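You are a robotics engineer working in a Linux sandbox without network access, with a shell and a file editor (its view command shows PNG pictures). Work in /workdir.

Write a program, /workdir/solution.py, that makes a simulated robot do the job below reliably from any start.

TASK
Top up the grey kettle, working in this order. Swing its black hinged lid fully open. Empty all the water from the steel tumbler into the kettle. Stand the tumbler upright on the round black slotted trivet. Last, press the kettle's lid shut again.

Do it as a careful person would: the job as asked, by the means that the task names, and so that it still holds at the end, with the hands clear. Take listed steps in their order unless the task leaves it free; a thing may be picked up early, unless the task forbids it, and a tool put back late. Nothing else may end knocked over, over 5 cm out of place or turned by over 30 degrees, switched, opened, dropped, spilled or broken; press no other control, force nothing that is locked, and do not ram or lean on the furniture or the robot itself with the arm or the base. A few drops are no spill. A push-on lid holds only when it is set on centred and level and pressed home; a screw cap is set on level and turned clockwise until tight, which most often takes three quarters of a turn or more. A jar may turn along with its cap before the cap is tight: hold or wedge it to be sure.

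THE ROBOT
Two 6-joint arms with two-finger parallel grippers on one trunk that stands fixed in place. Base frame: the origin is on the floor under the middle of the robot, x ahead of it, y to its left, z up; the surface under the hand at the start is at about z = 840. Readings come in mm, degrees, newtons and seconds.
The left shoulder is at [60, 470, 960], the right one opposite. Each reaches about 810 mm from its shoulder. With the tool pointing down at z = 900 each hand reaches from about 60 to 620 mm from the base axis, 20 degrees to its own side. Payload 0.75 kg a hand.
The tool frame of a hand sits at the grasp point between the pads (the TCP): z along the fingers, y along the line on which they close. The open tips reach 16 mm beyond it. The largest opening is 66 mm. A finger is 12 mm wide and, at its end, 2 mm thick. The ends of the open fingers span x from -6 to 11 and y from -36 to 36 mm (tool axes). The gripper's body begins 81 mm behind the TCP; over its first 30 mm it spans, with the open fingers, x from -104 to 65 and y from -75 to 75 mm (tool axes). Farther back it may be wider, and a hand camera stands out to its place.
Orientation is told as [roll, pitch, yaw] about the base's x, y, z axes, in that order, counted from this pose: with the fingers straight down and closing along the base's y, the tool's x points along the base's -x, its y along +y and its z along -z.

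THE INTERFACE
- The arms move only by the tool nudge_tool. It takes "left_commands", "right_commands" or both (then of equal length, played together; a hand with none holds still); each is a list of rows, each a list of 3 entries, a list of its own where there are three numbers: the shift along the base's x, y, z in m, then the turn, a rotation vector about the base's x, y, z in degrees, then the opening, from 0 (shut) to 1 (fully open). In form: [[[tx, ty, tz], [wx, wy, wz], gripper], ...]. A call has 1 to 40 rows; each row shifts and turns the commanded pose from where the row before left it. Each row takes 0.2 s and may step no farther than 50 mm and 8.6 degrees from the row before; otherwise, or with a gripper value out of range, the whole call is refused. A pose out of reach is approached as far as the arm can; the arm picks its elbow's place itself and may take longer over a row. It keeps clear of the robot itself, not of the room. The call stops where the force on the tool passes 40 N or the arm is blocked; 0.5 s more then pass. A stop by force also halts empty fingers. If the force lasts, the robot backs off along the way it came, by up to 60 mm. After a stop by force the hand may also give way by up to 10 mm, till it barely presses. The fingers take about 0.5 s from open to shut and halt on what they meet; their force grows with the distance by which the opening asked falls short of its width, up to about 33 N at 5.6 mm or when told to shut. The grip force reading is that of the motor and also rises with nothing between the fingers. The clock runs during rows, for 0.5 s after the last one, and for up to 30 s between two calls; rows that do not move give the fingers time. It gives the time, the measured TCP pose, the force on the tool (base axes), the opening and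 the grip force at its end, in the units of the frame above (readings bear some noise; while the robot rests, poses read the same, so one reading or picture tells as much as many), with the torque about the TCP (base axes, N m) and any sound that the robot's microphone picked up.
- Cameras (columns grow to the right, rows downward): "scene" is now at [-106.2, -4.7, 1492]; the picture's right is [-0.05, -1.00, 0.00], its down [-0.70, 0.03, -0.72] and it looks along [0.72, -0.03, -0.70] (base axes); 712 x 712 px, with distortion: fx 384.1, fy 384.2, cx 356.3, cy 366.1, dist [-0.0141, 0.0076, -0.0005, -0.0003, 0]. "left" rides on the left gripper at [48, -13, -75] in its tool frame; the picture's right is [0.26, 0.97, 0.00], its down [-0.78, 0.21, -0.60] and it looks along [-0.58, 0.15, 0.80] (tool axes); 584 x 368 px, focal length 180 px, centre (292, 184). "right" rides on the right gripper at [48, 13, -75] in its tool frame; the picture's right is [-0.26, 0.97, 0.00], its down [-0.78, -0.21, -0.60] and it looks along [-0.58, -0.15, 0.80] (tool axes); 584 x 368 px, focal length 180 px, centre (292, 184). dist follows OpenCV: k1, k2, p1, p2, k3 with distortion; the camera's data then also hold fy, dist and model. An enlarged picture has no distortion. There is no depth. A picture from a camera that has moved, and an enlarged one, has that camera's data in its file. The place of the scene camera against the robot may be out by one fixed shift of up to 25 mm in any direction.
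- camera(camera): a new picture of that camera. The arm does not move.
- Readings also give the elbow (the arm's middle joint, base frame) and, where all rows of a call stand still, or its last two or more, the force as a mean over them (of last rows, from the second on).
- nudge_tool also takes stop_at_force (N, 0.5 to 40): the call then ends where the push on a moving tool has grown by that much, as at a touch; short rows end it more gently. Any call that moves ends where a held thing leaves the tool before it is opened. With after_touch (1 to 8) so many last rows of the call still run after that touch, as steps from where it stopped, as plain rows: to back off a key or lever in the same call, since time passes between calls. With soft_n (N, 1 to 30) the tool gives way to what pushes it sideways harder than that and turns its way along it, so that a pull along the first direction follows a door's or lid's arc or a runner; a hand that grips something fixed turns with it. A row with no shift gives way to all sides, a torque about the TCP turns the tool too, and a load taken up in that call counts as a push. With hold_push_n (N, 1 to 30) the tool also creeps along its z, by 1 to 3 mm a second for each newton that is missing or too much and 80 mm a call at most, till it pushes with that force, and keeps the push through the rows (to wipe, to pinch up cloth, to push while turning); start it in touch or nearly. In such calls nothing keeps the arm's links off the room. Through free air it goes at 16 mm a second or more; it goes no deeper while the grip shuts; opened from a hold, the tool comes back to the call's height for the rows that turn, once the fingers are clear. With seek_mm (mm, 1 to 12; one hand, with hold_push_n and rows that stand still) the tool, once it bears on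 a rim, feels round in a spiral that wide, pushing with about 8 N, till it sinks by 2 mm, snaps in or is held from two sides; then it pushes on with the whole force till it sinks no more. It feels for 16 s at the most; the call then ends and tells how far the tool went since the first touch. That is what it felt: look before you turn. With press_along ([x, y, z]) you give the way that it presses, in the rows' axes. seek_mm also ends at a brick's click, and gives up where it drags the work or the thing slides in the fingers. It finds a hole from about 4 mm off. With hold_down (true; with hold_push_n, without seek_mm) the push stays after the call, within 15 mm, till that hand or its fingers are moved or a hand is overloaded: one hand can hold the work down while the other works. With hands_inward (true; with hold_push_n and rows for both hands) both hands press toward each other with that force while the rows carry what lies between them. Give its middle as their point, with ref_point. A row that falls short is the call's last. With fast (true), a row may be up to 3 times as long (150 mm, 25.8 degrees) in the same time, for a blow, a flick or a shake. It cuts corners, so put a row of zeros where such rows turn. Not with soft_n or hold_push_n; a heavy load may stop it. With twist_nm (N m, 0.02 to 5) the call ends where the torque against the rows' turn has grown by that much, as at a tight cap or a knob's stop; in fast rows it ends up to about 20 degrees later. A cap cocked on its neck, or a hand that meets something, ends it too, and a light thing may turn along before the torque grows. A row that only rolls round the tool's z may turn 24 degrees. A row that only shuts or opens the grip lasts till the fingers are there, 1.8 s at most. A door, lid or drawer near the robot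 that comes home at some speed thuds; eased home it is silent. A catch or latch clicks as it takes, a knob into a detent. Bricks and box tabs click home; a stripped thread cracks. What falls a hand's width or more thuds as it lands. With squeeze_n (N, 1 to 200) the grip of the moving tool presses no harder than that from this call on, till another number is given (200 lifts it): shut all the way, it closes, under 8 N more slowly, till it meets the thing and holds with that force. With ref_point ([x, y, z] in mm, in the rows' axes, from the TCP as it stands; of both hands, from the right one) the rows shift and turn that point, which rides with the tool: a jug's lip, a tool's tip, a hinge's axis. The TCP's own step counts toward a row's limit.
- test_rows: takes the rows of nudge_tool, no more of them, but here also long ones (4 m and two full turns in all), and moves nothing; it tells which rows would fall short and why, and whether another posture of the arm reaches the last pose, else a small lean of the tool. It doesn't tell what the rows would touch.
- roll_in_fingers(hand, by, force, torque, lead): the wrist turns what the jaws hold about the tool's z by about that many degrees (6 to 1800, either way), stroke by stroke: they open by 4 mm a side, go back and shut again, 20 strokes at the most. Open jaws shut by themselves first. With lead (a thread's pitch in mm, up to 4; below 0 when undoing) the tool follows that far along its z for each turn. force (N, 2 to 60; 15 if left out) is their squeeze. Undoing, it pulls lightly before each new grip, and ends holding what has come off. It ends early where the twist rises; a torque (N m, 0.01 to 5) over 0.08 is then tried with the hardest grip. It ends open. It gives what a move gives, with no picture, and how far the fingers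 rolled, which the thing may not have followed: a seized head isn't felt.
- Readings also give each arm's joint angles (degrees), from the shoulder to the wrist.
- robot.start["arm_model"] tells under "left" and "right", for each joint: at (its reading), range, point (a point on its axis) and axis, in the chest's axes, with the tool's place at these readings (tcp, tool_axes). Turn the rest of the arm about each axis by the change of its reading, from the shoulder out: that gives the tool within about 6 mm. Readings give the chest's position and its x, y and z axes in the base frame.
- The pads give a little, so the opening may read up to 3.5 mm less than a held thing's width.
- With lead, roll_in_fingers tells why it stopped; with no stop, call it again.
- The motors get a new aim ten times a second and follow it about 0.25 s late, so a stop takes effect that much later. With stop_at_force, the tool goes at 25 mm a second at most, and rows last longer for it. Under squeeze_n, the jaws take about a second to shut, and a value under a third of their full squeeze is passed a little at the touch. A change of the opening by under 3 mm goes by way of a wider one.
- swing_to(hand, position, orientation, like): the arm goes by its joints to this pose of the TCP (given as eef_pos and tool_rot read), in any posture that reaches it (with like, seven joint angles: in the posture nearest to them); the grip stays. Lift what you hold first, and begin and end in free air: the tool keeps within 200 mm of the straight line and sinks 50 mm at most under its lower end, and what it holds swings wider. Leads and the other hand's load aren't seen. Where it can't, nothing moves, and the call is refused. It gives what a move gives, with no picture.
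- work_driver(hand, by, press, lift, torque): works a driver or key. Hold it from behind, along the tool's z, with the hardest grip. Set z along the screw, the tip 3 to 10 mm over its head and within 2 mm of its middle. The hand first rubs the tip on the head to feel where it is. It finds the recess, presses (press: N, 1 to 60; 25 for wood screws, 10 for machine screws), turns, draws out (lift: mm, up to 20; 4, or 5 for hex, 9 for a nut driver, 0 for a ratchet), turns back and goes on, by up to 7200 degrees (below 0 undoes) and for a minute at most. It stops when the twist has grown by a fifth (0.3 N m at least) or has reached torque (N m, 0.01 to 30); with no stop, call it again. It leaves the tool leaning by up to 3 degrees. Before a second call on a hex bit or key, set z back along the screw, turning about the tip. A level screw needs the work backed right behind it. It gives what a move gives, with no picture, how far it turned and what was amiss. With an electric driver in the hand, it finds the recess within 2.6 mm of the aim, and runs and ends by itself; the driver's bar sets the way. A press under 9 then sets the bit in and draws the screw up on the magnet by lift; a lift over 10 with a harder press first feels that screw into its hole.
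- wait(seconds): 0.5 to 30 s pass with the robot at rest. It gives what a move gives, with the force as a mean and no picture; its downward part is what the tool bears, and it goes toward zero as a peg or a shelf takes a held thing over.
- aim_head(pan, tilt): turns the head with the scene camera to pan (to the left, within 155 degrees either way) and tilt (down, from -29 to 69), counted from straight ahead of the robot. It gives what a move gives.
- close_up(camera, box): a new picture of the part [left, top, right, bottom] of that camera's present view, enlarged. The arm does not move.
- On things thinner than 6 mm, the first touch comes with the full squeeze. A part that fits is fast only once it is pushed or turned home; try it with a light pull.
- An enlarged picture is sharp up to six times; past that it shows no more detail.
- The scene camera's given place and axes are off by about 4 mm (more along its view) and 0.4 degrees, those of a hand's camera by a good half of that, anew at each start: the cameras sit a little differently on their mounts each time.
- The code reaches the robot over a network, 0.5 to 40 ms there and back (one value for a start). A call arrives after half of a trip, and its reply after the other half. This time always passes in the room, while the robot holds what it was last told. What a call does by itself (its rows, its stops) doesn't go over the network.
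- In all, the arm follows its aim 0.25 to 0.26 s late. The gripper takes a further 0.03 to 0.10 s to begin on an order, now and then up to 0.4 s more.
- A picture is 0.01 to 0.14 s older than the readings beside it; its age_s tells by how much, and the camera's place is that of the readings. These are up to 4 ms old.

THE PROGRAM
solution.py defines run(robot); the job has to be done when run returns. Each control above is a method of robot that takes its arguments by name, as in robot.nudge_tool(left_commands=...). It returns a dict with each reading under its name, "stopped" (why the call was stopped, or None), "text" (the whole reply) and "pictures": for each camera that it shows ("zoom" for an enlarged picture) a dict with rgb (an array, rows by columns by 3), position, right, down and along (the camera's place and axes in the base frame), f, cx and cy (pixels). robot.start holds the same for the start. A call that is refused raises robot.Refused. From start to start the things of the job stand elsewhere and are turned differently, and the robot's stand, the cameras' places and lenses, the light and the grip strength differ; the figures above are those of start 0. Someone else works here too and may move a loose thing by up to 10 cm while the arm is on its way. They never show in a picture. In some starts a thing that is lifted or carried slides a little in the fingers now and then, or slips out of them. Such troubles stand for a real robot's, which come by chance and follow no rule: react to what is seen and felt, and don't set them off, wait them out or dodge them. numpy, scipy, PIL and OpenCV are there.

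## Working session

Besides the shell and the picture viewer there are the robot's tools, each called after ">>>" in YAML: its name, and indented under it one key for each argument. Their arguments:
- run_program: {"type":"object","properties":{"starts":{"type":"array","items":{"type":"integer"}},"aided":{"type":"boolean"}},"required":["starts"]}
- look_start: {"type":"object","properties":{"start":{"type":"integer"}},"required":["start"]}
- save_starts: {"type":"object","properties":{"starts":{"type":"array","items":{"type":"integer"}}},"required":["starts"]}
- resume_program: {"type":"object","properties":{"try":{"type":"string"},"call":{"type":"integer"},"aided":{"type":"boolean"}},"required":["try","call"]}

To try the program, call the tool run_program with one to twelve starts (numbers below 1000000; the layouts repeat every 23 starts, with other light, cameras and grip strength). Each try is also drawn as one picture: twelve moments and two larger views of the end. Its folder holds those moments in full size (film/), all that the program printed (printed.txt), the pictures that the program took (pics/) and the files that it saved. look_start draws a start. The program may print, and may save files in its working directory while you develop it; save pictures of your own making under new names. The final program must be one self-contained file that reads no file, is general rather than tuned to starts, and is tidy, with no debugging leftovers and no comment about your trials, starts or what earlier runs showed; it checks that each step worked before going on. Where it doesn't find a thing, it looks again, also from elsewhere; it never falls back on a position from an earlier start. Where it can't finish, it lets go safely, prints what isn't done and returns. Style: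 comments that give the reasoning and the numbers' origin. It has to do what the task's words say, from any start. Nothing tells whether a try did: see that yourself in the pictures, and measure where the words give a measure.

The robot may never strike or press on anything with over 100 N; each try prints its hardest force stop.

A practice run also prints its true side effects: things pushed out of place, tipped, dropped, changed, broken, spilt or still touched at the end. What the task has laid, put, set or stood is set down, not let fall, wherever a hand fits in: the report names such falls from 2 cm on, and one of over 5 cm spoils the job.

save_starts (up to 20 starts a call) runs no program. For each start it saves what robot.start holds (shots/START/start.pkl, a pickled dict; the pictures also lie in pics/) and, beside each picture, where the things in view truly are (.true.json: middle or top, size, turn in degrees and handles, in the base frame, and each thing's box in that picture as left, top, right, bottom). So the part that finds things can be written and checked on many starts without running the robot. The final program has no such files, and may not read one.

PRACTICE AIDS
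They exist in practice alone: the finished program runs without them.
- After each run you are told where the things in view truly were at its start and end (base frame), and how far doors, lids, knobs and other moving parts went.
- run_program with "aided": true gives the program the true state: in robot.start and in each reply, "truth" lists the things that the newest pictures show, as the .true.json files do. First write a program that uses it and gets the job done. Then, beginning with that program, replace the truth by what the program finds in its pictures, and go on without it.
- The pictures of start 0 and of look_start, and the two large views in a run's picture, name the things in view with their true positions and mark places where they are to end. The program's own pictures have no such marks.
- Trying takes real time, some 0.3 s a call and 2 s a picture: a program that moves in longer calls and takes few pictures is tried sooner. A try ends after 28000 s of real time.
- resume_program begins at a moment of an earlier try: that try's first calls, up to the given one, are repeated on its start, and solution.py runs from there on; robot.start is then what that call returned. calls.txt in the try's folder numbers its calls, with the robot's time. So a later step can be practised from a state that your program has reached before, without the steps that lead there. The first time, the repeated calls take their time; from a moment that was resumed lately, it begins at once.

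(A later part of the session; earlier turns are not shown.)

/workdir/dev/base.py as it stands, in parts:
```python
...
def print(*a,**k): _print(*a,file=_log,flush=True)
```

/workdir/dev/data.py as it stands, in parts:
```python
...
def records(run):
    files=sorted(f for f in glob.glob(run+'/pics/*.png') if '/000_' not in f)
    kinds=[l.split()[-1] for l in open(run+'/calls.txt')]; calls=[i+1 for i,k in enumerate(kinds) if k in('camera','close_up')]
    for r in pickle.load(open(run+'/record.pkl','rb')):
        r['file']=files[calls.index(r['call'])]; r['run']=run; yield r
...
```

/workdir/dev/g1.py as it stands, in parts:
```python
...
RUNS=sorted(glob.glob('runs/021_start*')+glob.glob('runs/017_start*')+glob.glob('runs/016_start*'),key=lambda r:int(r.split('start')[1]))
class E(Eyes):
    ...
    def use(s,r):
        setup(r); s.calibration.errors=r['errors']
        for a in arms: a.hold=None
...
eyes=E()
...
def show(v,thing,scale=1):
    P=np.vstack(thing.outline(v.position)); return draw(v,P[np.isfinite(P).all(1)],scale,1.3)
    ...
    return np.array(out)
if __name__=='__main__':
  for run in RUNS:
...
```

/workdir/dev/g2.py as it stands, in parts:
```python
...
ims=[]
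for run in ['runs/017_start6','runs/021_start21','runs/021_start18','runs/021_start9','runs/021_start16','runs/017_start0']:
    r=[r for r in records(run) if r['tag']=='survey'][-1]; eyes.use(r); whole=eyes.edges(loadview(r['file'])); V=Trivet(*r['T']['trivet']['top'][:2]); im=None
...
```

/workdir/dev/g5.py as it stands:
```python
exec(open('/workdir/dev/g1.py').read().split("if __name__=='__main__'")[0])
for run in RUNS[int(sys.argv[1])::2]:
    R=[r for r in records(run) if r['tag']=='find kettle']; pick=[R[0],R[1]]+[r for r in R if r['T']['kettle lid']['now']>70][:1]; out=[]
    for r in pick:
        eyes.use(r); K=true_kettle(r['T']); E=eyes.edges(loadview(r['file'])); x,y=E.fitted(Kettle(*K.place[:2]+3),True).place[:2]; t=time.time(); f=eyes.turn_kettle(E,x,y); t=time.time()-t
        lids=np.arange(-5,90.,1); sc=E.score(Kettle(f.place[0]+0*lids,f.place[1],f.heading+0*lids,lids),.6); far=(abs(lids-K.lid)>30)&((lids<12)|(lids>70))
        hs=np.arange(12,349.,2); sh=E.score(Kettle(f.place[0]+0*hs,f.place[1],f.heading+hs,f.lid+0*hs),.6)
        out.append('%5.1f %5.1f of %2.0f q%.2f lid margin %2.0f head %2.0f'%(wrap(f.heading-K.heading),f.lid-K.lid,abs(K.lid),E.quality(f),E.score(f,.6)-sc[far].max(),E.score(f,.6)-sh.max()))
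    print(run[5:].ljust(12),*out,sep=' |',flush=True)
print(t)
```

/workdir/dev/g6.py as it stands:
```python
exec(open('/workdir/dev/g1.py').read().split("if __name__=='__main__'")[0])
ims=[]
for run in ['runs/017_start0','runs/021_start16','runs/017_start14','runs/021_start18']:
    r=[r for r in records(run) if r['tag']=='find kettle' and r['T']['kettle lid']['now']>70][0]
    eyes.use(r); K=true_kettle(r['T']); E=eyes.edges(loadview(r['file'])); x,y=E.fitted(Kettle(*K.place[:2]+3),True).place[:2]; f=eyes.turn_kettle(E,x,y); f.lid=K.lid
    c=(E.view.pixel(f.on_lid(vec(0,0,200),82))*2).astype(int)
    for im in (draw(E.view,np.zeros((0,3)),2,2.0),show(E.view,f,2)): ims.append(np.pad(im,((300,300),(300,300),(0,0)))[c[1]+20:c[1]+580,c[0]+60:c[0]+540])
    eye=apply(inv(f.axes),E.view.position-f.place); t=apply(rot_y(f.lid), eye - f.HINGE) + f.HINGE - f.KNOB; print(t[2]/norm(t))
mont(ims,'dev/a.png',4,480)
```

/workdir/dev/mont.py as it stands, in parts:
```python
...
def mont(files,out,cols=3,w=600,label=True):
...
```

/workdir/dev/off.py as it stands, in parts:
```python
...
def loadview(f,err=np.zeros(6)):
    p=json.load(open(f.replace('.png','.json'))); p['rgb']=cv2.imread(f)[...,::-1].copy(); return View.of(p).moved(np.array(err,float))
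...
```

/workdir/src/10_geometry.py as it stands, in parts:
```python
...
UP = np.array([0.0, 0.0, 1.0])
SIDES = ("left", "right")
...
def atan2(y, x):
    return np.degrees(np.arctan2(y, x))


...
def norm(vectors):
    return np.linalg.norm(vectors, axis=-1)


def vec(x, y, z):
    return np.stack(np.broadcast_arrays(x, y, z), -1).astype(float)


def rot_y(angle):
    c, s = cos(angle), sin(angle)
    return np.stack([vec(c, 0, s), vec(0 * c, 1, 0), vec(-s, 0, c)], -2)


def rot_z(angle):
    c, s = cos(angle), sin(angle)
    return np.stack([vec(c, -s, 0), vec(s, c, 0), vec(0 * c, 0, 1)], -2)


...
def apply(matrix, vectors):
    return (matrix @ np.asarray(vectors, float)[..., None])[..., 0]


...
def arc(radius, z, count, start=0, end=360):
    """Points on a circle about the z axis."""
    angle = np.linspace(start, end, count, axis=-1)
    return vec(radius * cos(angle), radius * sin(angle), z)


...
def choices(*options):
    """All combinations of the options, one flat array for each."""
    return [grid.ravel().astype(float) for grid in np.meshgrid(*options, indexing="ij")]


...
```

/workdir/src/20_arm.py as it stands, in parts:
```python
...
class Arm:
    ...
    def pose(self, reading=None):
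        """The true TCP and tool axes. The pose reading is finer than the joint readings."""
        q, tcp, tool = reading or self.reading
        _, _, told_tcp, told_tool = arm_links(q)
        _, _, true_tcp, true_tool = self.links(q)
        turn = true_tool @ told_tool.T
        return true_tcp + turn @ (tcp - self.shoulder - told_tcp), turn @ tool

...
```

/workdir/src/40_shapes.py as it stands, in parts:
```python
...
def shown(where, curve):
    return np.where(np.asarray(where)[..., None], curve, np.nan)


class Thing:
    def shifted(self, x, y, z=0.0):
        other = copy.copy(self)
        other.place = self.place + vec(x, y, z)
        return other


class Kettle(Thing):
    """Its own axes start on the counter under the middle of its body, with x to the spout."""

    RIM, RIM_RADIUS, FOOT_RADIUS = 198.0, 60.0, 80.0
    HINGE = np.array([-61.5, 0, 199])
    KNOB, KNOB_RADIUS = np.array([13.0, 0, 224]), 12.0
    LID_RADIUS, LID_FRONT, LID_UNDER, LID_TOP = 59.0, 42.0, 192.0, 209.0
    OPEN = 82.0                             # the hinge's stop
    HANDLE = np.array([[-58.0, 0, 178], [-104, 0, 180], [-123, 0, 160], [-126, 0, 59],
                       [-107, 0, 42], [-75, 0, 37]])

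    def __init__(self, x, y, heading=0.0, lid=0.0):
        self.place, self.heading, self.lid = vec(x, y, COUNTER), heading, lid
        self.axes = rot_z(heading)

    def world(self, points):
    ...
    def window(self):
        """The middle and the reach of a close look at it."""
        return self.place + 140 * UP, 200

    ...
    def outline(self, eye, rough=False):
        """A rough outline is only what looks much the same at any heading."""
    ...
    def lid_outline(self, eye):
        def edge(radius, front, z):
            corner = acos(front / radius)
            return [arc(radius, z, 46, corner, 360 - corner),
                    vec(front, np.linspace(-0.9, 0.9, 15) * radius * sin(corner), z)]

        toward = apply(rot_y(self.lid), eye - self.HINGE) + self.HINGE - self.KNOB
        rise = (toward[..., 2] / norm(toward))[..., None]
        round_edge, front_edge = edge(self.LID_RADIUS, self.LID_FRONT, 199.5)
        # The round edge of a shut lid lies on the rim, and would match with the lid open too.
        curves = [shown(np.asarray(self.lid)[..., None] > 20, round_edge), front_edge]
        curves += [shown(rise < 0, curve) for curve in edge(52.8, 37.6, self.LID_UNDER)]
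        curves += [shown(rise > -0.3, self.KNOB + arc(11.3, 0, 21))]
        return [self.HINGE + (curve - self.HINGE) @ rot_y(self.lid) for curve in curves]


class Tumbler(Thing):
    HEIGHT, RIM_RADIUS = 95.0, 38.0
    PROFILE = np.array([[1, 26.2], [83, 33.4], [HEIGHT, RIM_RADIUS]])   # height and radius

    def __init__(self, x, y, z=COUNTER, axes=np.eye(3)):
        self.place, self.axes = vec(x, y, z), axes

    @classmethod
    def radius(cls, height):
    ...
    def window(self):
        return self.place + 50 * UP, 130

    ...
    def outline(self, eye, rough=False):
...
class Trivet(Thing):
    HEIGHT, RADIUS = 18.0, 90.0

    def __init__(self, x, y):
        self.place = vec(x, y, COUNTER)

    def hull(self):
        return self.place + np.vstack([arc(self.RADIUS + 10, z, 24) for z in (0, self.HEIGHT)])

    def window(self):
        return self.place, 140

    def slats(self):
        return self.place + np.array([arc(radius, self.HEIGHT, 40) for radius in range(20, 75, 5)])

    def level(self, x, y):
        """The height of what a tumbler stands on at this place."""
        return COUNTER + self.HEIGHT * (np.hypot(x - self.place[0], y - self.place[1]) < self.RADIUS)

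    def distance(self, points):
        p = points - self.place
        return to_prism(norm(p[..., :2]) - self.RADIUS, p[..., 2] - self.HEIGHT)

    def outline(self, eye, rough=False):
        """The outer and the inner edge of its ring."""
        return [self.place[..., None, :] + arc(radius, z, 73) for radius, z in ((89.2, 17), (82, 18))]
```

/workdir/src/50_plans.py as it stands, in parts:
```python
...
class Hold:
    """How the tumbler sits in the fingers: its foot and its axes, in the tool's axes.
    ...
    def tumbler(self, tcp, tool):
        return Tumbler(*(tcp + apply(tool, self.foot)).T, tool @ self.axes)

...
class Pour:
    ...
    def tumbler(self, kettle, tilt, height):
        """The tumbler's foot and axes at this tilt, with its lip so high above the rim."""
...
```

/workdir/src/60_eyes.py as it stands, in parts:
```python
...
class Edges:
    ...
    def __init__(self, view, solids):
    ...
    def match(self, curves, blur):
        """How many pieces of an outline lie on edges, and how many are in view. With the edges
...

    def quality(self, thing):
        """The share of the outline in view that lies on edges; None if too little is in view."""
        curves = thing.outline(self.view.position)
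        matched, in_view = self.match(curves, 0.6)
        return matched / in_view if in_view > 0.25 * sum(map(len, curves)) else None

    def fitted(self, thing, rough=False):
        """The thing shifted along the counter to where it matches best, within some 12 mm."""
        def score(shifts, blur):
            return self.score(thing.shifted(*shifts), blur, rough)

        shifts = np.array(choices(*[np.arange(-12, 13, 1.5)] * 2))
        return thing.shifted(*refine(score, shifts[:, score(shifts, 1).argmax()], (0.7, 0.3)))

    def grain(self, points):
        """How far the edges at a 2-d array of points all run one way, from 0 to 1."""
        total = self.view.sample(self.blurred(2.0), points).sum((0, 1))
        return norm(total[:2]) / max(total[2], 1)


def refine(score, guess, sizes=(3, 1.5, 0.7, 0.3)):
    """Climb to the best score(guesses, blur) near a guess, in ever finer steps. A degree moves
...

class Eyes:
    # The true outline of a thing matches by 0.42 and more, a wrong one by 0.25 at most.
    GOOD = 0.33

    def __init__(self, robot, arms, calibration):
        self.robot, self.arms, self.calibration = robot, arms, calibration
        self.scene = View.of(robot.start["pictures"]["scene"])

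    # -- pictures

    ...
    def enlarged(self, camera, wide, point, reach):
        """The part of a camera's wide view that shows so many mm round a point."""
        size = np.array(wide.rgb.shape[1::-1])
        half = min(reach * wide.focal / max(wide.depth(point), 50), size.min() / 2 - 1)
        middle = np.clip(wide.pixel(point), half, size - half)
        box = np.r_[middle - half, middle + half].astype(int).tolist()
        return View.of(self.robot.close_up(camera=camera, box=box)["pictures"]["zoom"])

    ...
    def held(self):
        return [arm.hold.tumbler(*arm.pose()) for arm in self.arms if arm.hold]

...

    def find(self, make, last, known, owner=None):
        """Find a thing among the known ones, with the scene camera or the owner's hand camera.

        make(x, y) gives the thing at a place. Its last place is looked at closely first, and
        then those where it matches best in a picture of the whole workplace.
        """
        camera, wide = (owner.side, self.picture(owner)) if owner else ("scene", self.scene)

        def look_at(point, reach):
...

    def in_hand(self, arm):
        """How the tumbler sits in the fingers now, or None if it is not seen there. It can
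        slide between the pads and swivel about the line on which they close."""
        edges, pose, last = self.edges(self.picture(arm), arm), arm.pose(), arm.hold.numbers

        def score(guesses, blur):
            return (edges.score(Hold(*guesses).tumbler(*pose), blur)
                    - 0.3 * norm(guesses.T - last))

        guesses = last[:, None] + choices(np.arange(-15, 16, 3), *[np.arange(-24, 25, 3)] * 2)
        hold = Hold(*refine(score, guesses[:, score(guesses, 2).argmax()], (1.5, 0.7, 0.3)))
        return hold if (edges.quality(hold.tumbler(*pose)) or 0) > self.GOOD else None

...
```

View /workdir/dev/a.png

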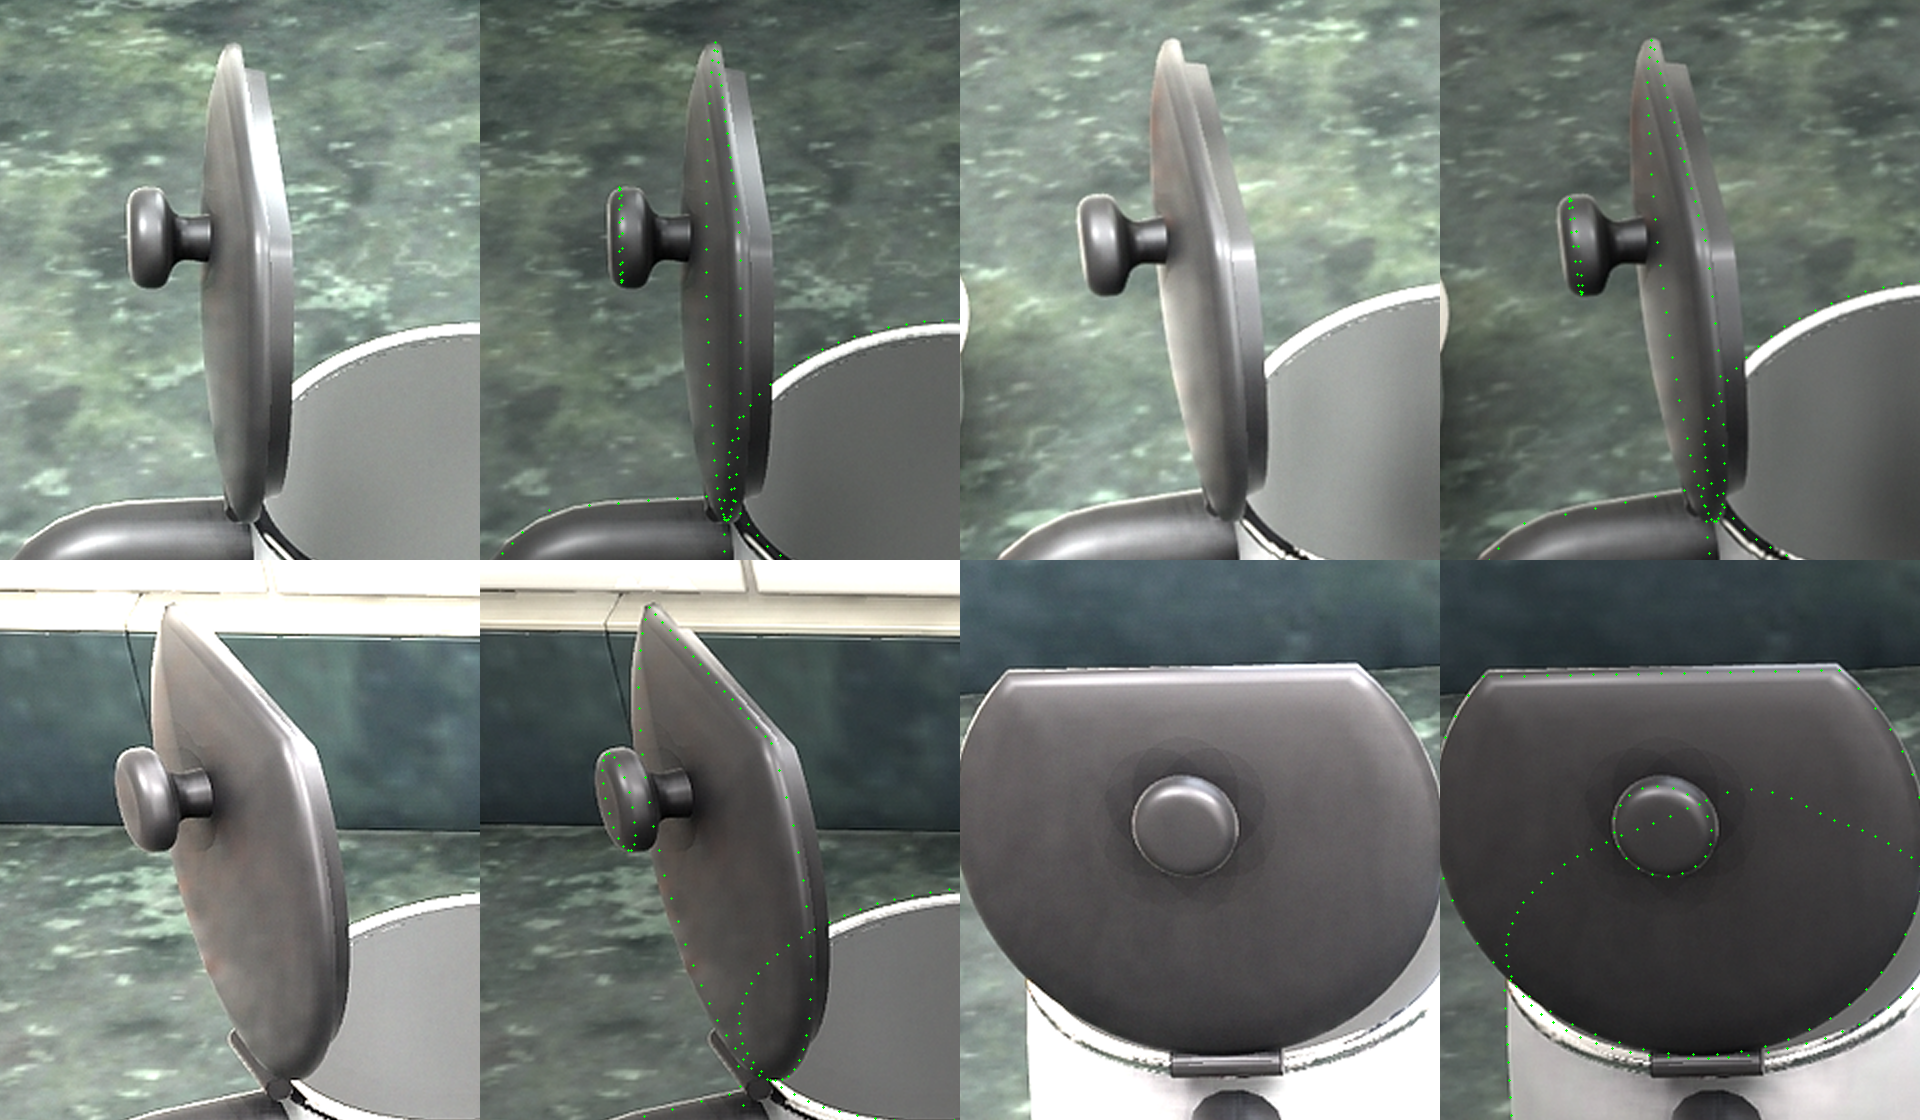

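```bash
cd /workdir && python3 - <<'EOF'
s=open('src/40_shapes.py').read()
a=s.index("        toward = apply(rot_y(self.lid), eye - self.HINGE)"); b=s.index("class Tumbler")
s=s[:a]+'''        middle = self.LID_EDGE * UP
        toward = apply(rot_y(self.lid), eye - self.HINGE) + self.HINGE - middle
        toward = (toward / norm(toward)[..., None])[..., None, :]
        rise = toward[..., 2]
        round_edge, front_edge = edge(self.LID_RADIUS, self.LID_FRONT, self.LID_EDGE)
        # The round edge of a shut lid lies on the rim, and would match with the lid open too.
        curves = [shown(np.asarray(self.lid)[..., None] > 20, round_edge), front_edge,
                  shown(rise > -0.3, self.KNOB + arc(11.3, 0, 21))]
        # Seen from the side, the near half of its skirt shows, and the skyline of its dome.
        curves += [shown((rise < 0) | ((rise < 0.4) & ((curve * toward)[..., :2].sum(-1) > 0)), curve)
                   for curve in edge(52.8, 37.6, self.LID_UNDER)]
        dome = np.array([self.LID_RADIUS, self.LID_RADIUS, self.LID_TOP - self.LID_EDGE])
        turn = rot_z(atan2(toward[..., 1], toward[..., 0]))
        turn = turn @ rot_y(-atan2(rise / dome[2], norm(toward[..., :2]) / dome[0]) - 90)
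        skyline = middle + dome * apply(turn, arc(1, 0, 25, -80, 80))
        curves.append(shown((abs(rise - 0.1) < 0.2) & (skyline[..., 0] < self.LID_FRONT), skyline))
        return [self.HINGE + (curve - self.HINGE) @ rot_y(self.lid) for curve in curves]


'''+s[b:]
s=s.replace("    LID_RADIUS, LID_FRONT, LID_UNDER, LID_TOP = 59.0, 42.0, 192.0, 209.0\n","    LID_RADIUS, LID_FRONT = 59.0, 42.0\n    LID_UNDER, LID_EDGE, LID_TOP = 192.0, 199.5, 209.0\n")
open('src/40_shapes.py','w').write(s)
EOF
python3 dev/g6.py; python3 dev/g5.py 0 > dev/o1.txt & python3 dev/g5.py 1 > dev/o3.txt; wait; cat dev/o1.txt dev/o3.txt | cut -c1-13,64-
```

```text
0.043075355884814134
0.05066587081626808
0.2455518044952488
0.9038980412361856
017_start0   0.2  -0.2 of  0 q0.60 lid margin 23 head 49 | -0.8   0.0 of 82 q0.54 lid margin 43 head 67
017_start1   0.2   0.2 of  0 q0.68 lid margin 15 head 23 |  0.6   0.2 of 82 q0.69 lid margin 72 head 63
017_start3   0.1   0.1 of  0 q0.59 lid margin 29 head 48 |  0.1  -0.1 of 82 q0.53 lid margin 42 head 75
017_start5   0.2   0.2 of  0 q0.65 lid margin 12 head 30 | -0.3  -0.2 of 82 q0.65 lid margin 64 head 59
017_start7   0.5  -0.1 of  0 q0.63 lid margin 20 head 53 |  1.0   0.0 of 82 q0.59 lid margin 60 head 80
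021_start9   0.7  -0.5 of  0 q0.66 lid margin 20 head 49 |  0.5   0.2 of 82 q0.60 lid margin 54 head 75
017_start10  0.4  -0.2 of  0 q0.67 lid margin 14 head 16 | -0.1  -0.8 of 82 q0.70 lid margin 77 head 72
017_start11  0.5   0.2 of  0 q0.69 lid margin 17 head 17 |  0.5   0.1 of 75 q0.70 lid margin 64 head 58
017_start13  0.5  -0.2 of  0 q0.65 lid margin 11 head 15 | -0.3  -0.4 of 82 q0.67 lid margin 71 head 58
021_start15  0.3   0.2 of  0 q0.64 lid margin 21 head 48 |  0.5   0.2 of 82 q0.58 lid margin 56 head 74
021_start17  0.2  -0.5 of  0 q0.67 lid margin 19 head 26 |  0.3  -0.3 of 82 q0.67 lid margin 75 head 70
021_start19  0.4  -0.6 of  0 q0.66 lid margin 19 head 49 |  0.9   0.4 of 82 q0.56 lid margin 52 head 71
021_start21  0.3   0.1 of  0 q0.69 lid margin 19 head 24 |  0.7  -0.1 of 82 q0.68 lid margin 76 head 64
0.22422409057
016_start0   0.2   0.1 of  0 q0.60 lid margin 24 head 49 | -0.3   0.0 of 82 q0.53 lid margin 41 head 65
017_start2   0.7   0.1 of  0 q0.67 lid margin 14 head 26 | -0.5   0.0 of 82 q0.71 lid margin 76 head 76
021_start4   0.9   0.1 of  0 q0.64 lid margin 22 head 47 | -1.0   0.0 of 82 q0.59 lid margin 56 head 73
017_start6   0.4   0.2 of  0 q0.64 lid margin 16 head 49 |  0.0   0.3 of 82 q0.64 lid margin 59 head 84
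016_start8   0.3  -0.2 of  0 q0.61 lid margin 10 head 38 | -0.1  -0.1 of 82 q0.60 lid margin 50 head 70
017_start9   0.7  -0.4 of  0 q0.64 lid margin 20 head 48
021_start11  0.9   0.1 of  0 q0.70 lid margin 16 head 19 |  1.1   0.2 of 82 q0.73 lid margin 73 head 65
021_start12  0.0  -0.1 of  0 q0.63 lid margin 31 head 52 | -0.3   0.2 of 82 q0.59 lid margin 54 head 74
017_start14  0.4   1.0 of  0 q0.57 lid margin 22 head 40 |  0.5  -0.3 of 82 q0.55 lid margin 51 head 83
021_start16  0.8  -0.5 of  0 q0.60 lid margin 18 head 44 | -0.3   0.6 of 82 q0.52 lid margin 34 head 64
021_start18  0.8   0.3 of  0 q0.64 lid margin  8 head 45 | -0.7  -2.6 of 82 q0.60 lid margin 57 head 76
021_start20  0.4   0.1 of  0 q0.65 lid margin 15 head 25 |  0.1   0.0 of 82 q0.68 lid margin 81 head 77
021_start22  0.3  -0.1 of  0 q0.67 lid margin 15 head 18 | -0.4  -0.1 of 82 q0.71 lid margin 82 head 75
0.22974419593
```

View /workdir/dev/a.png

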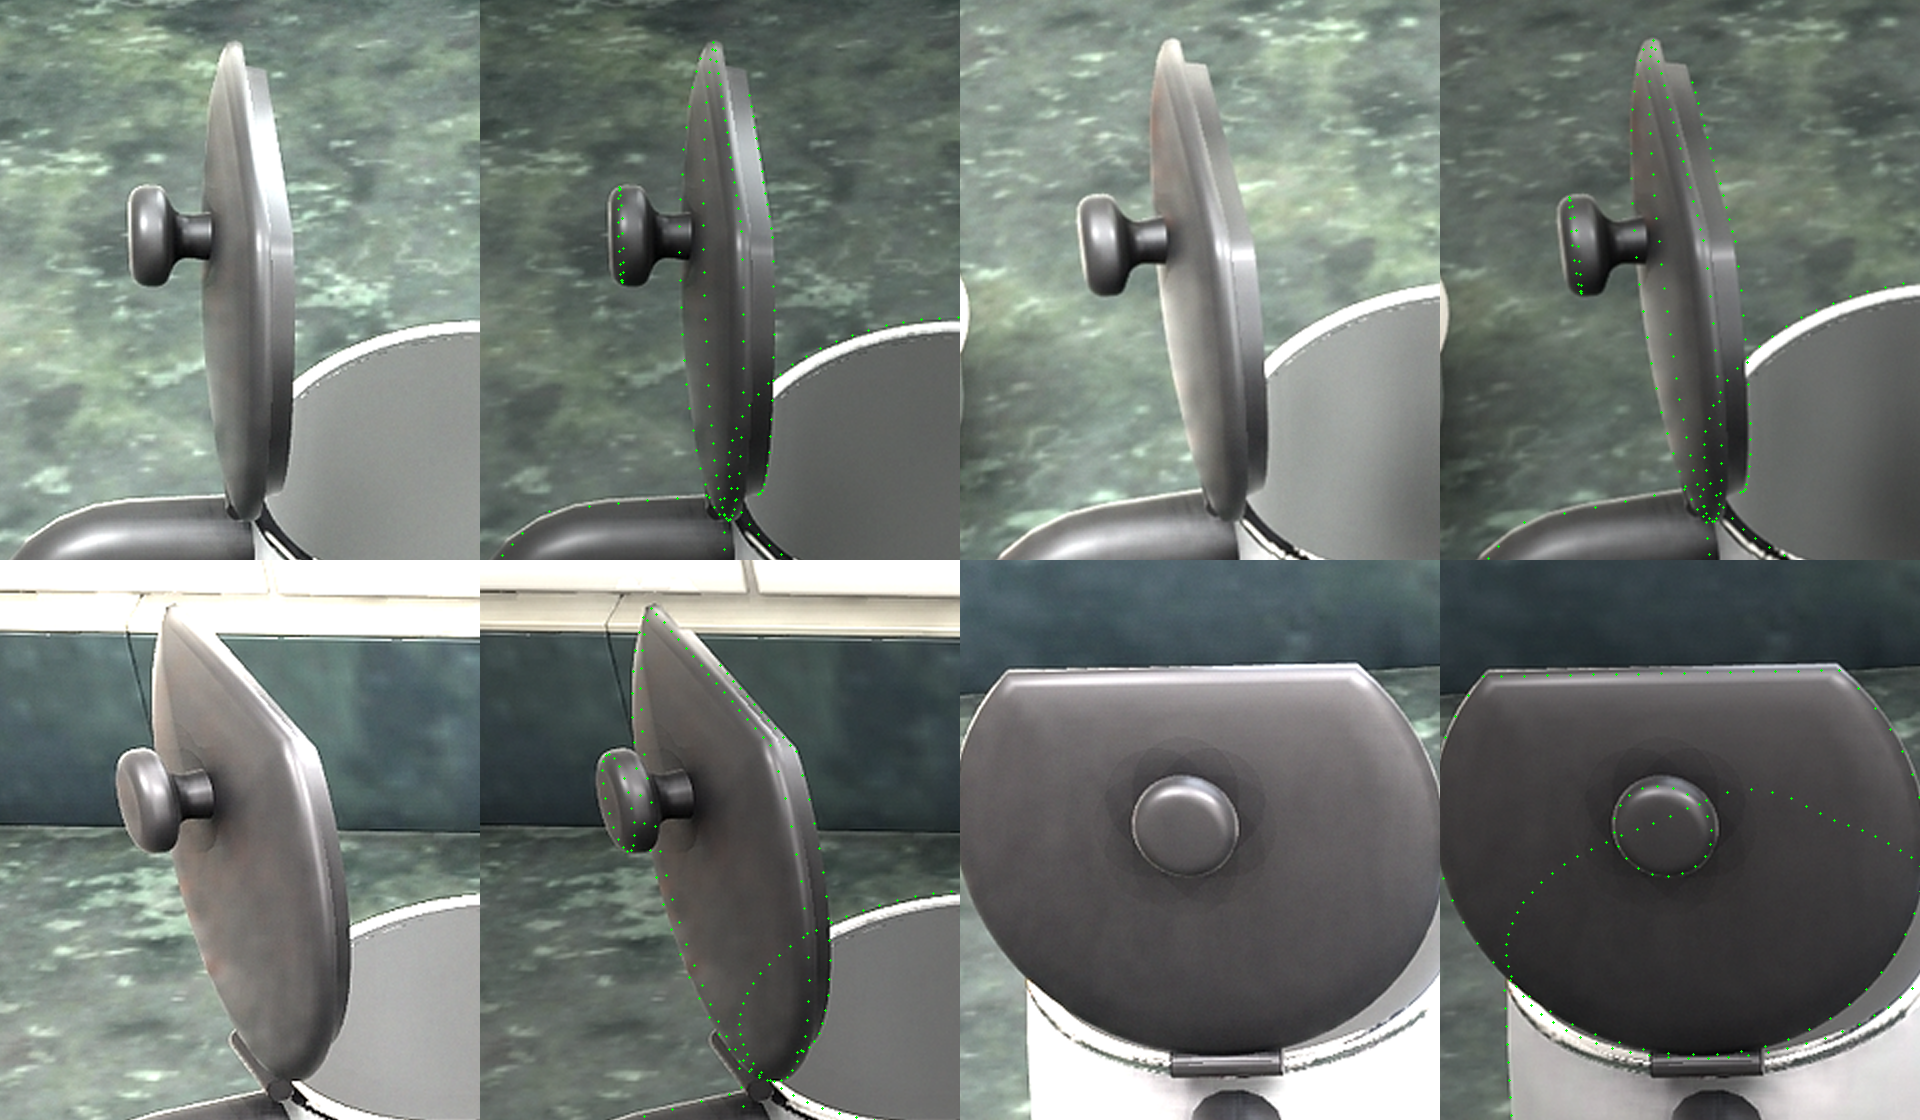

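```bash
cd /workdir && python3 - <<'EOF'
s=open('src/60_eyes.py').read()
a=s.index("    def quality(self, thing):"); b=s.index("    def fitted(")
s=s[:a]+'''    def quality(self, thing):
        """The share of the outline in view that lies on edges; None if too little is in view."""
        curves = thing.outline(self.view.position)
        matched, in_view = self.match(curves, 0.6)
        return matched / in_view if in_view > 0.27 * np.isfinite(np.vstack(curves)[:, 0]).sum() else None

'''+s[b:]
a=s.index("class Eyes:"); b=s.index("    def __init__(self, robot, arms, calibration)")
s=s[:a]+"class Eyes:\n"+s[b:]
a=s.index("    def find(self, make"); b=s.index("    def in_hand(")
s=s[:a]+'''    def survey(self, owner=None):
        """Take in the whole workplace with the scene camera or the owner's hand camera.

        Gives a function find(make, hidden), where make(x, y) gives the thing sought at a place.
        It is tried all over the arms' reach, and the best places are looked at closely.
        """
        camera, wide = (owner.side, self.picture(owner)) if owner else ("scene", self.scene)
        picture = wide if owner else self.enlarged(camera, wide, vec(470, -40, 900), 520)

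        def find(make, hidden):
            whole = self.edges(picture, owner, hidden)
            xs, ys = np.arange(190.0, 740, 5), np.arange(-520.0, 500, 5)
            scores = np.array([whole.score(make(x, ys), 2.5, rough=True) for x in xs])
            winner, highest = None, make(0, 0).GOOD
            for _ in range(4):
                i, j = np.unravel_index(scores.argmax(), scores.shape)
                scores[max(i - 6, 0):i + 7, max(j - 6, 0):j + 7] = -np.inf
                thing = make(xs[i], ys[j])
                edges = self.edges(self.enlarged(camera, wide, *thing.window()), owner, hidden)
                thing, quality = self.examine(edges, edges.fitted(thing, rough=True))
                if quality > highest:
                    winner, highest = thing, quality
                if highest > thing.GOOD + 0.1:
                    break
            return winner

        return find

    def examine(self, edges, thing):
        """Look closely at a thing that is about here. Gives it and how well it matches."""
        # Bowls and pots have rims like the trivet's. Their grain is below 0.3; slats give 0.35 to 0.8.
        if isinstance(thing, Trivet) and edges.grain(thing.slats()) < 0.3:
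            return thing, 0
        if isinstance(thing, Kettle):
            thing = self.turn_kettle(edges, *thing.place[:2])
        return thing, edges.quality(thing) or 0

    def turn_kettle(self, edges, x, y):
        """Find the heading and the lid's angle of a kettle that stands about here."""
        def score(guesses, blur):
            return edges.score(Kettle(*guesses), blur)

        # The lid rests only shut or beyond 75 degrees; from anywhere between it falls shut.
        fits = []
        for lid in (1, Kettle.OPEN - 2):
            guesses = np.array(choices([x], [y], np.arange(0, 360, 4), [lid]))
            # Edges run side by side here, so a fit may catch on a wrong one: several are tried.
            fits += [refine(score, guesses[:, i], sizes) for i in np.argsort(-score(guesses, 2))[:2]
                     for sizes in ((3, 1.5, 0.7, 0.3), (1.2, 0.7, 0.3))]
        # An open lid has the longer outline, of which some ten pieces match by chance.
        return Kettle(*max(fits, key=lambda fit: score(fit, 0.6) - 10 * (fit[3] > 20)))

    def follow(self, thing, arm=None):
        """A thing as it is seen now, or None if it is not where it was.

        The scene camera tells, unless an arm is in its way. This arm's own camera shares the
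        errors of its hand, in height too, so it has the last word where it sees the thing well.
        """
        far = self.edges(self.enlarged("scene", self.scene, *thing.window()), None, self.held())
        seen = far.fitted(thing)
        quality = far.quality(seen)
        if quality is not None:
            if quality < thing.GOOD:
                return None
            thing = seen
        if arm:
            near = self.edges(self.picture(arm), arm)
            # The small cost of a shift holds the thing in place where its outline tells little.
            seen = thing.shifted(*refine(lambda shift, blur: near.score(thing.shifted(*shift), blur)
                                         - 0.1 * norm(shift.T) ** 2, np.zeros(3)))
            close_quality = near.quality(seen)
            if close_quality is not None and close_quality > 0.5:
                return seen
            if close_quality is not None and quality is None:
                return None
        return thing

'''+s[b:]
s=s.replace("return hold if (edges.quality(hold.tumbler(*pose)) or 0) > self.GOOD else None","return hold if (edges.quality(hold.tumbler(*pose)) or 0) > Tumbler.GOOD else None")
open('src/60_eyes.py','w').write(s)
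s=open('src/40_shapes.py').read()
s=s.replace('''class Thing:
''','''class Thing:
    # The share of its outline that must lie on edges: a true place gives 0.45 to 0.75, and a
    # wrong one up to 0.25.
    GOOD = 0.35

''')
s=s.replace('''    HEIGHT, RADIUS = 18.0, 90.0
''','''    HEIGHT, RADIUS = 18.0, 90.0
    GOOD = 0.46                             # its slats give a ring beside the true one up to 0.45
''')
open('src/40_shapes.py','w').write(s)
EOF
cat > dev/g7.py <<'EOF'
exec(open('/workdir/dev/g1.py').read().split("if __name__=='__main__'")[0])
ims=[]
for run in RUNS:
    out=[]
    for r in records(run):
        if r['tag']!='hand' or not r['camera']: continue
        eyes.use(r); a=arms[SIDES.index(r['camera'])]; a.hold=Hold(); eyes.handfile=r['file']; t=time.time(); h=eyes.in_hand(a); t=time.time()-t
        E=eyes.edges(eyes.picture(a),a)
        out.append('none' if h is None else '%2.0f %2.0f %2.0f q%.2f'%(*h.numbers,E.quality(h.tumbler(*a.pose()))))
        if run in('runs/016_start8','runs/021_start9') and len(ims)<12: ims.append(show(E.view,(h or a.hold).tumbler(*a.pose())))
    print(run[5:].ljust(12),*out,sep='|',flush=True)
print(t); mont(ims,'dev/a.png',4,480)
EOF
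python3 dev/g7.py
```

```text
017_start0  | 6 42 28 q0.68| 6 42 26 q0.54| 6 42 28 q0.48| 5 41 27 q0.56| 3 41 11 q0.38
016_start0  | 5 30 28 q0.64|-4 35 18 q0.39| 5 30 28 q0.53| 4 28 28 q0.51|-4 35 17 q0.42
017_start1  |none|none|none|none|none
017_start2  |none|none|none|none|none
017_start3  |none|none|none|none|none
021_start4  |none|none|-2 36 21 q0.35|-7 36 23 q0.36|-2 35 19 q0.41
017_start5  |none|none|none| 5 27 29 q0.37|-7 34 23 q0.38
017_start6  |-6 36 22 q0.37|none| 5 32 28 q0.46|none|none|-2 34 15 q0.35|-6 36 21 q0.36
017_start7  |-3 34 22 q0.37|none|none|none|none|-6 33 14 q0.37|-8 32 20 q0.39
016_start8  |none| 7 31 29 q0.50|none|none|none|-3 36 22 q0.38|none
021_start9  |none|none|none|none|none|-10 36 23 q0.43| 3 31 29 q0.50
017_start9  
017_start10 |-4 33 21 q0.36|none|none|none|none|-6 35 19 q0.37|-6 34 18 q0.39
021_start11 |none|none|none| 9 30 28 q0.43|none
017_start11 |-5 36 24 q0.37|none|none| 7 30 28 q0.42|-6 36 23 q0.36
021_start12 |none|-3 37 20 q0.38| 6 31 29 q0.45| 8 30 27 q0.50|-1 38 18 q0.37
017_start13 |none|none|none|none|-8 33 21 q0.37
017_start14 |-3 36 19 q0.35|-3 36 20 q0.38| 7 31 27 q0.42| 7 30 26 q0.44|-4 36 20 q0.38
021_start15 |none| 1 37 21 q0.39|none|none|-0 37 22 q0.40
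021_start16 |-10 34 22 q0.38|-9 34 21 q0.37|none| 2 28 29 q0.58|-7 33 14 q0.39
021_start17 |none|-6 35 22 q0.37| 7 30 29 q0.48|none|-3 31 24 q0.39
021_start18 |none|-1 23 30 q0.63|-0 24 30 q0.58|-13 28 22 q0.41|-1 23 30 q0.57|-11 34 21 q0.35| 2 28 27 q0.57
021_start19 |none|none|none|none|none
021_start20 |-2 34 16 q0.37|none|none| 5 26 28 q0.45|none
021_start21 |none|none|none| 1 29 30 q0.53|none
021_start22 |none|none|none| 6 30 29 q0.42| 0 36 17 q0.37
0.06277894973754883
```

View /workdir/dev/a.png

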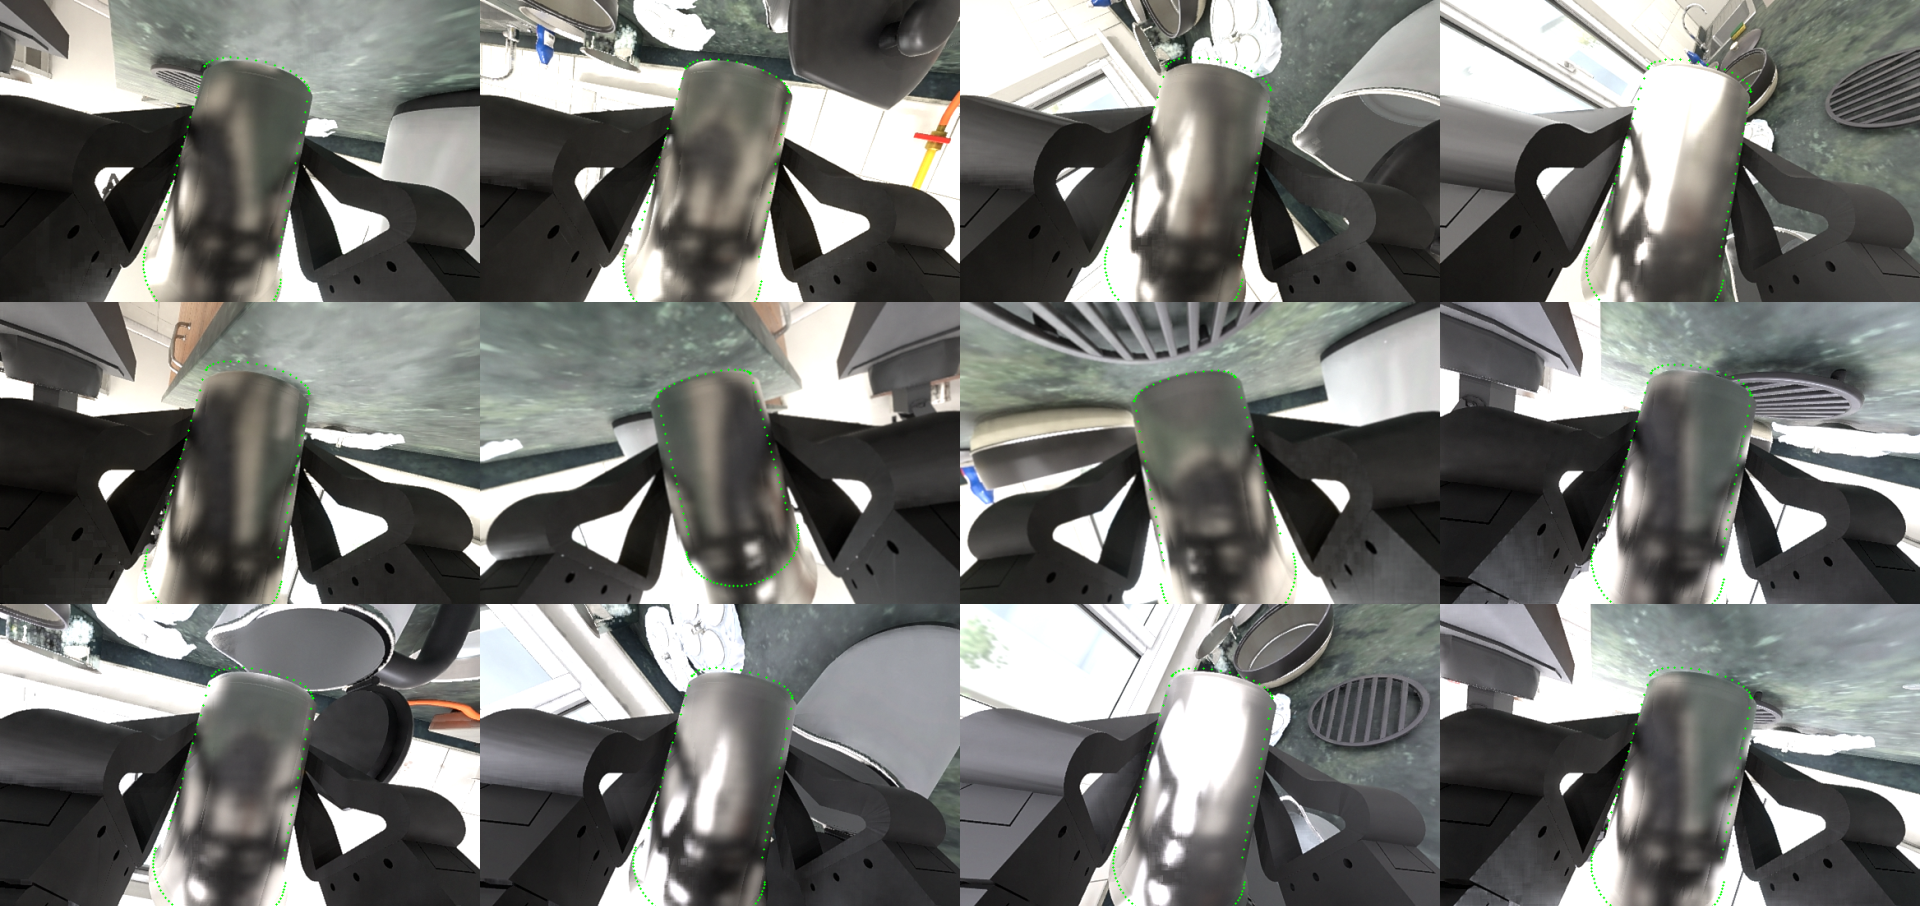

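```bash
cd /workdir && cat > dev/g8.py <<'EOF'
exec(open('/workdir/dev/g1.py').read().split("if __name__=='__main__'")[0])
ims=[]
def held(g,pose): 
    t=Hold(*g[:3]).tumbler(*pose); t.place=t.place+np.asarray(g[3])[...,None]*pose[1][:,1]; return t
for run in RUNS[int(sys.argv[1])::2]:
    out=[]
    for r in records(run):
        if r['tag']!='hand' or r['camera']: continue
        eyes.use(r); a=arms[SIDES.index(r['arm'])]; E=eyes.edges(loadview(r['file'])); pose=a.pose(); last=np.r_[Hold().numbers,0]
        def score(g,b): return E.score(held(g,pose),b)-0.3*norm((g.T-last)*[1,1,1,3])
        G=last[:,None]+choices(np.arange(-15,16,3),np.arange(-24,25,3),np.arange(-24,25,3),[0])
        g=refine(score,G[:,score(G,2.5).argmax()],(1.5,.7,.3)); t=held(g,pose); C=t.outline(E.view.position); m,n=E.match(C,.6)
        out.append('%2.0f %2.0f %2.0f %2.0f q%.2f n%2.0f'%(*g,m/n,n))
        if run in('runs/016_start8','runs/021_start9','runs/021_start18') and len(ims)<14: ims.append(show(E.view,t))
    print(run[5:].ljust(12),*out,sep='|',flush=True)
if ims: mont(ims,'dev/a%s.png'%sys.argv[1],5,390)
EOF
python3 dev/g8.py 0 > dev/o1.txt & python3 dev/g8.py 1 > dev/o3.txt; wait; cat dev/o1.txt dev/o3.txt; ls dev/a?.png
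```

```text
017_start0  | 7 40 28  2 q0.51 n54| 7 41 28  0 q0.71 n37|10 37 27  0 q0.67 n26| 5 42 28  1 q0.57 n57|10 31 26 -0 q0.57 n40
017_start1  |14 26 28 -1 q0.60 n32|12 29 28 -2 q0.66 n35|14 29 28 -1 q0.48 n78|11 26 26 -1 q0.27 n25|14 28 28 -2 q0.55 n35
017_start3  |12 29 28 -0 q0.55 n42|12 28 28 -1 q0.64 n55| 9 32 28 -2 q0.62 n29|11 30 28  1 q0.54 n37|11 28 28 -0 q0.58 n47
017_start5  | 6 29 28 -0 q0.59 n56| 6 29 28 -1 q0.66 n54| 6 28 29  0 q0.57 n69| 1 30 13 -0 q0.31 n78| 6 28 28  0 q0.60 n52
017_start7  | 9 28 27 -1 q0.57 n48| 7 25 30  1 q0.70 n44| 6 26 30  0 q0.68 n30| 5 25 30 -2 q0.54 n35|11 18 32 -0 q0.52 n50| 2 27 28  1 q0.60 n53| 3 27 28 -0 q0.58 n55
021_start9  |10 24 29  1 q0.55 n43| 7 27 28  0 q0.69 n28| 6 28 29  0 q0.56 n12|11 29 29 -1 q0.33 n23|12 21 28  0 q0.55 n49| 3 33 28  0 q0.57 n55| 3 32 28  0 q0.49 n47
017_start10 | 7 28 28  1 q0.52 n37| 8 27 28  0 q0.65 n58| 8 27 28 -0 q0.58 n67| 9 30 27 -0 q0.50 n49| 8 28 27  1 q0.55 n49| 6 28 28 -0 q0.58 n52| 5 28 28 -1 q0.56 n42
017_start11 | 7 30 28  0 q0.45 n45| 6 29 29  0 q0.71 n61| 7 29 28 -0 q0.61 n60| 1 27 16  0 q0.38 n67| 7 30 28  0 q0.58 n42
017_start13 | 3 29 28 -0 q0.52 n42| 5 28 28 -0 q0.62 n67| 4 27 29  0 q0.44 n63| 5 31 28 -0 q0.50 n54| 6 27 27  1 q0.44 n36
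021_start15 | 8 33 28  0 q0.63 n34| 9 32 28  0 q0.60 n38|10 30 28  1 q0.64 n34|11 30 28  0 q0.48 n63|10 32 28  0 q0.54 n51
021_start17 | 4 32 28  0 q0.55 n68| 6 29 30  0 q0.72 n51| 7 29 30  0 q0.55 n86| 8 32 30  0 q0.46 n41| 8 27 30 -1 q0.60 n39
021_start19 |11 31 28 -1 q0.55 n35|11 32 28 -1 q0.66 n30|11 30 30 -1 q0.51 n31| 8 27 26  1 q0.45 n31|10 32 28  0 q0.62 n29
021_start21 | 4 29 28  0 q0.57 n48| 4 29 28 -0 q0.71 n32| 4 29 28  0 q0.47 n65| 4 30 28  1 q0.46 n22| 4 29 28  0 q0.64 n35
016_start0  | 5 30 28  0 q0.49 n53| 6 28 28  0 q0.65 n42| 6 29 27 -0 q0.61 n32| 4 30 28  0 q0.58 n61| 6 29 28 -0 q0.51 n42
017_start2  | 8 30 28 -0 q0.62 n33| 9 28 28 -0 q0.69 n45| 9 28 28  0 q0.60 n71| 8 27 29  0 q0.49 n45| 7 30 28  0 q0.62 n30
021_start4  | 7 29 28 -2 q0.65 n34| 9 28 28 -1 q0.61 n38| 8 31 28 -1 q0.63 n36| 9 30 28  0 q0.52 n66|10 28 28 -1 q0.47 n45
017_start6  | 7 28 28  0 q0.54 n56| 6 30 29  0 q0.69 n59| 7 31 28  1 q0.63 n28| 7 31 28  0 q0.53 n43| 8 20 25  0 q0.54 n51| 7 31 28  0 q0.57 n51| 6 32 28  0 q0.50 n56
016_start8  | 8 30 28  0 q0.52 n44| 8 30 28  0 q0.45 n49| 6 29 32  0 q0.46 n25| 9 29 30 -0 q0.35 n29| 8 26 33  1 q0.51 n50| 9 30 28 -0 q0.58 n51|11 28 28 -2 q0.63 n35
017_start9  
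021_start11 |10 30 28  0 q0.42 n57|10 30 29  1 q0.69 n56|10 28 28  1 q0.57 n81| 6 32 20  1 q0.34 n79| 9 30 28  0 q0.57 n35
021_start12 | 8 31 28  0 q0.57 n36| 8 31 28  0 q0.46 n29| 6 31 28  0 q0.38 n23| 5 29 27  1 q0.43 n32| 7 32 28  0 q0.62 n37
017_start14 | 7 31 28  0 q0.48 n51| 7 30 28 -0 q0.40 n50| 6 31 32 -0 q0.35 n26| 7 32 29 -0 q0.35 n24| 5 32 28 -1 q0.57 n38
021_start16 | 3 30 28  1 q0.54 n42| 1 30 29  1 q0.62 n59| 0 30 28  2 q0.63 n27| 2 26 28 -0 q0.58 n49| 1 21 24 -1 q0.69 n27
021_start18 | 4 20 28  0 q0.46 n51| 1 22 29  0 q0.50 n64| 6 27 23  1 q0.37 n34|-1 24 29 -0 q0.54 n46| 0 28 27 -1 q0.48 n53| 2 30 26  1 q0.53 n54| 2 30 27  0 q0.49 n47
021_start20 | 5 28 28  0 q0.56 n47| 5 27 28 -0 q0.65 n52| 6 26 28  1 q0.60 n70| 7 31 28  2 q0.49 n50| 3 30 28  0 q0.63 n39
021_start22 | 8 29 28 -0 q0.51 n48| 7 30 28  0 q0.72 n53| 7 29 28 -0 q0.57 n58| 7 29 29  0 q0.41 n48| 7 30 28 -0 q0.59 n40
dev/a0.png
dev/a1.png
```

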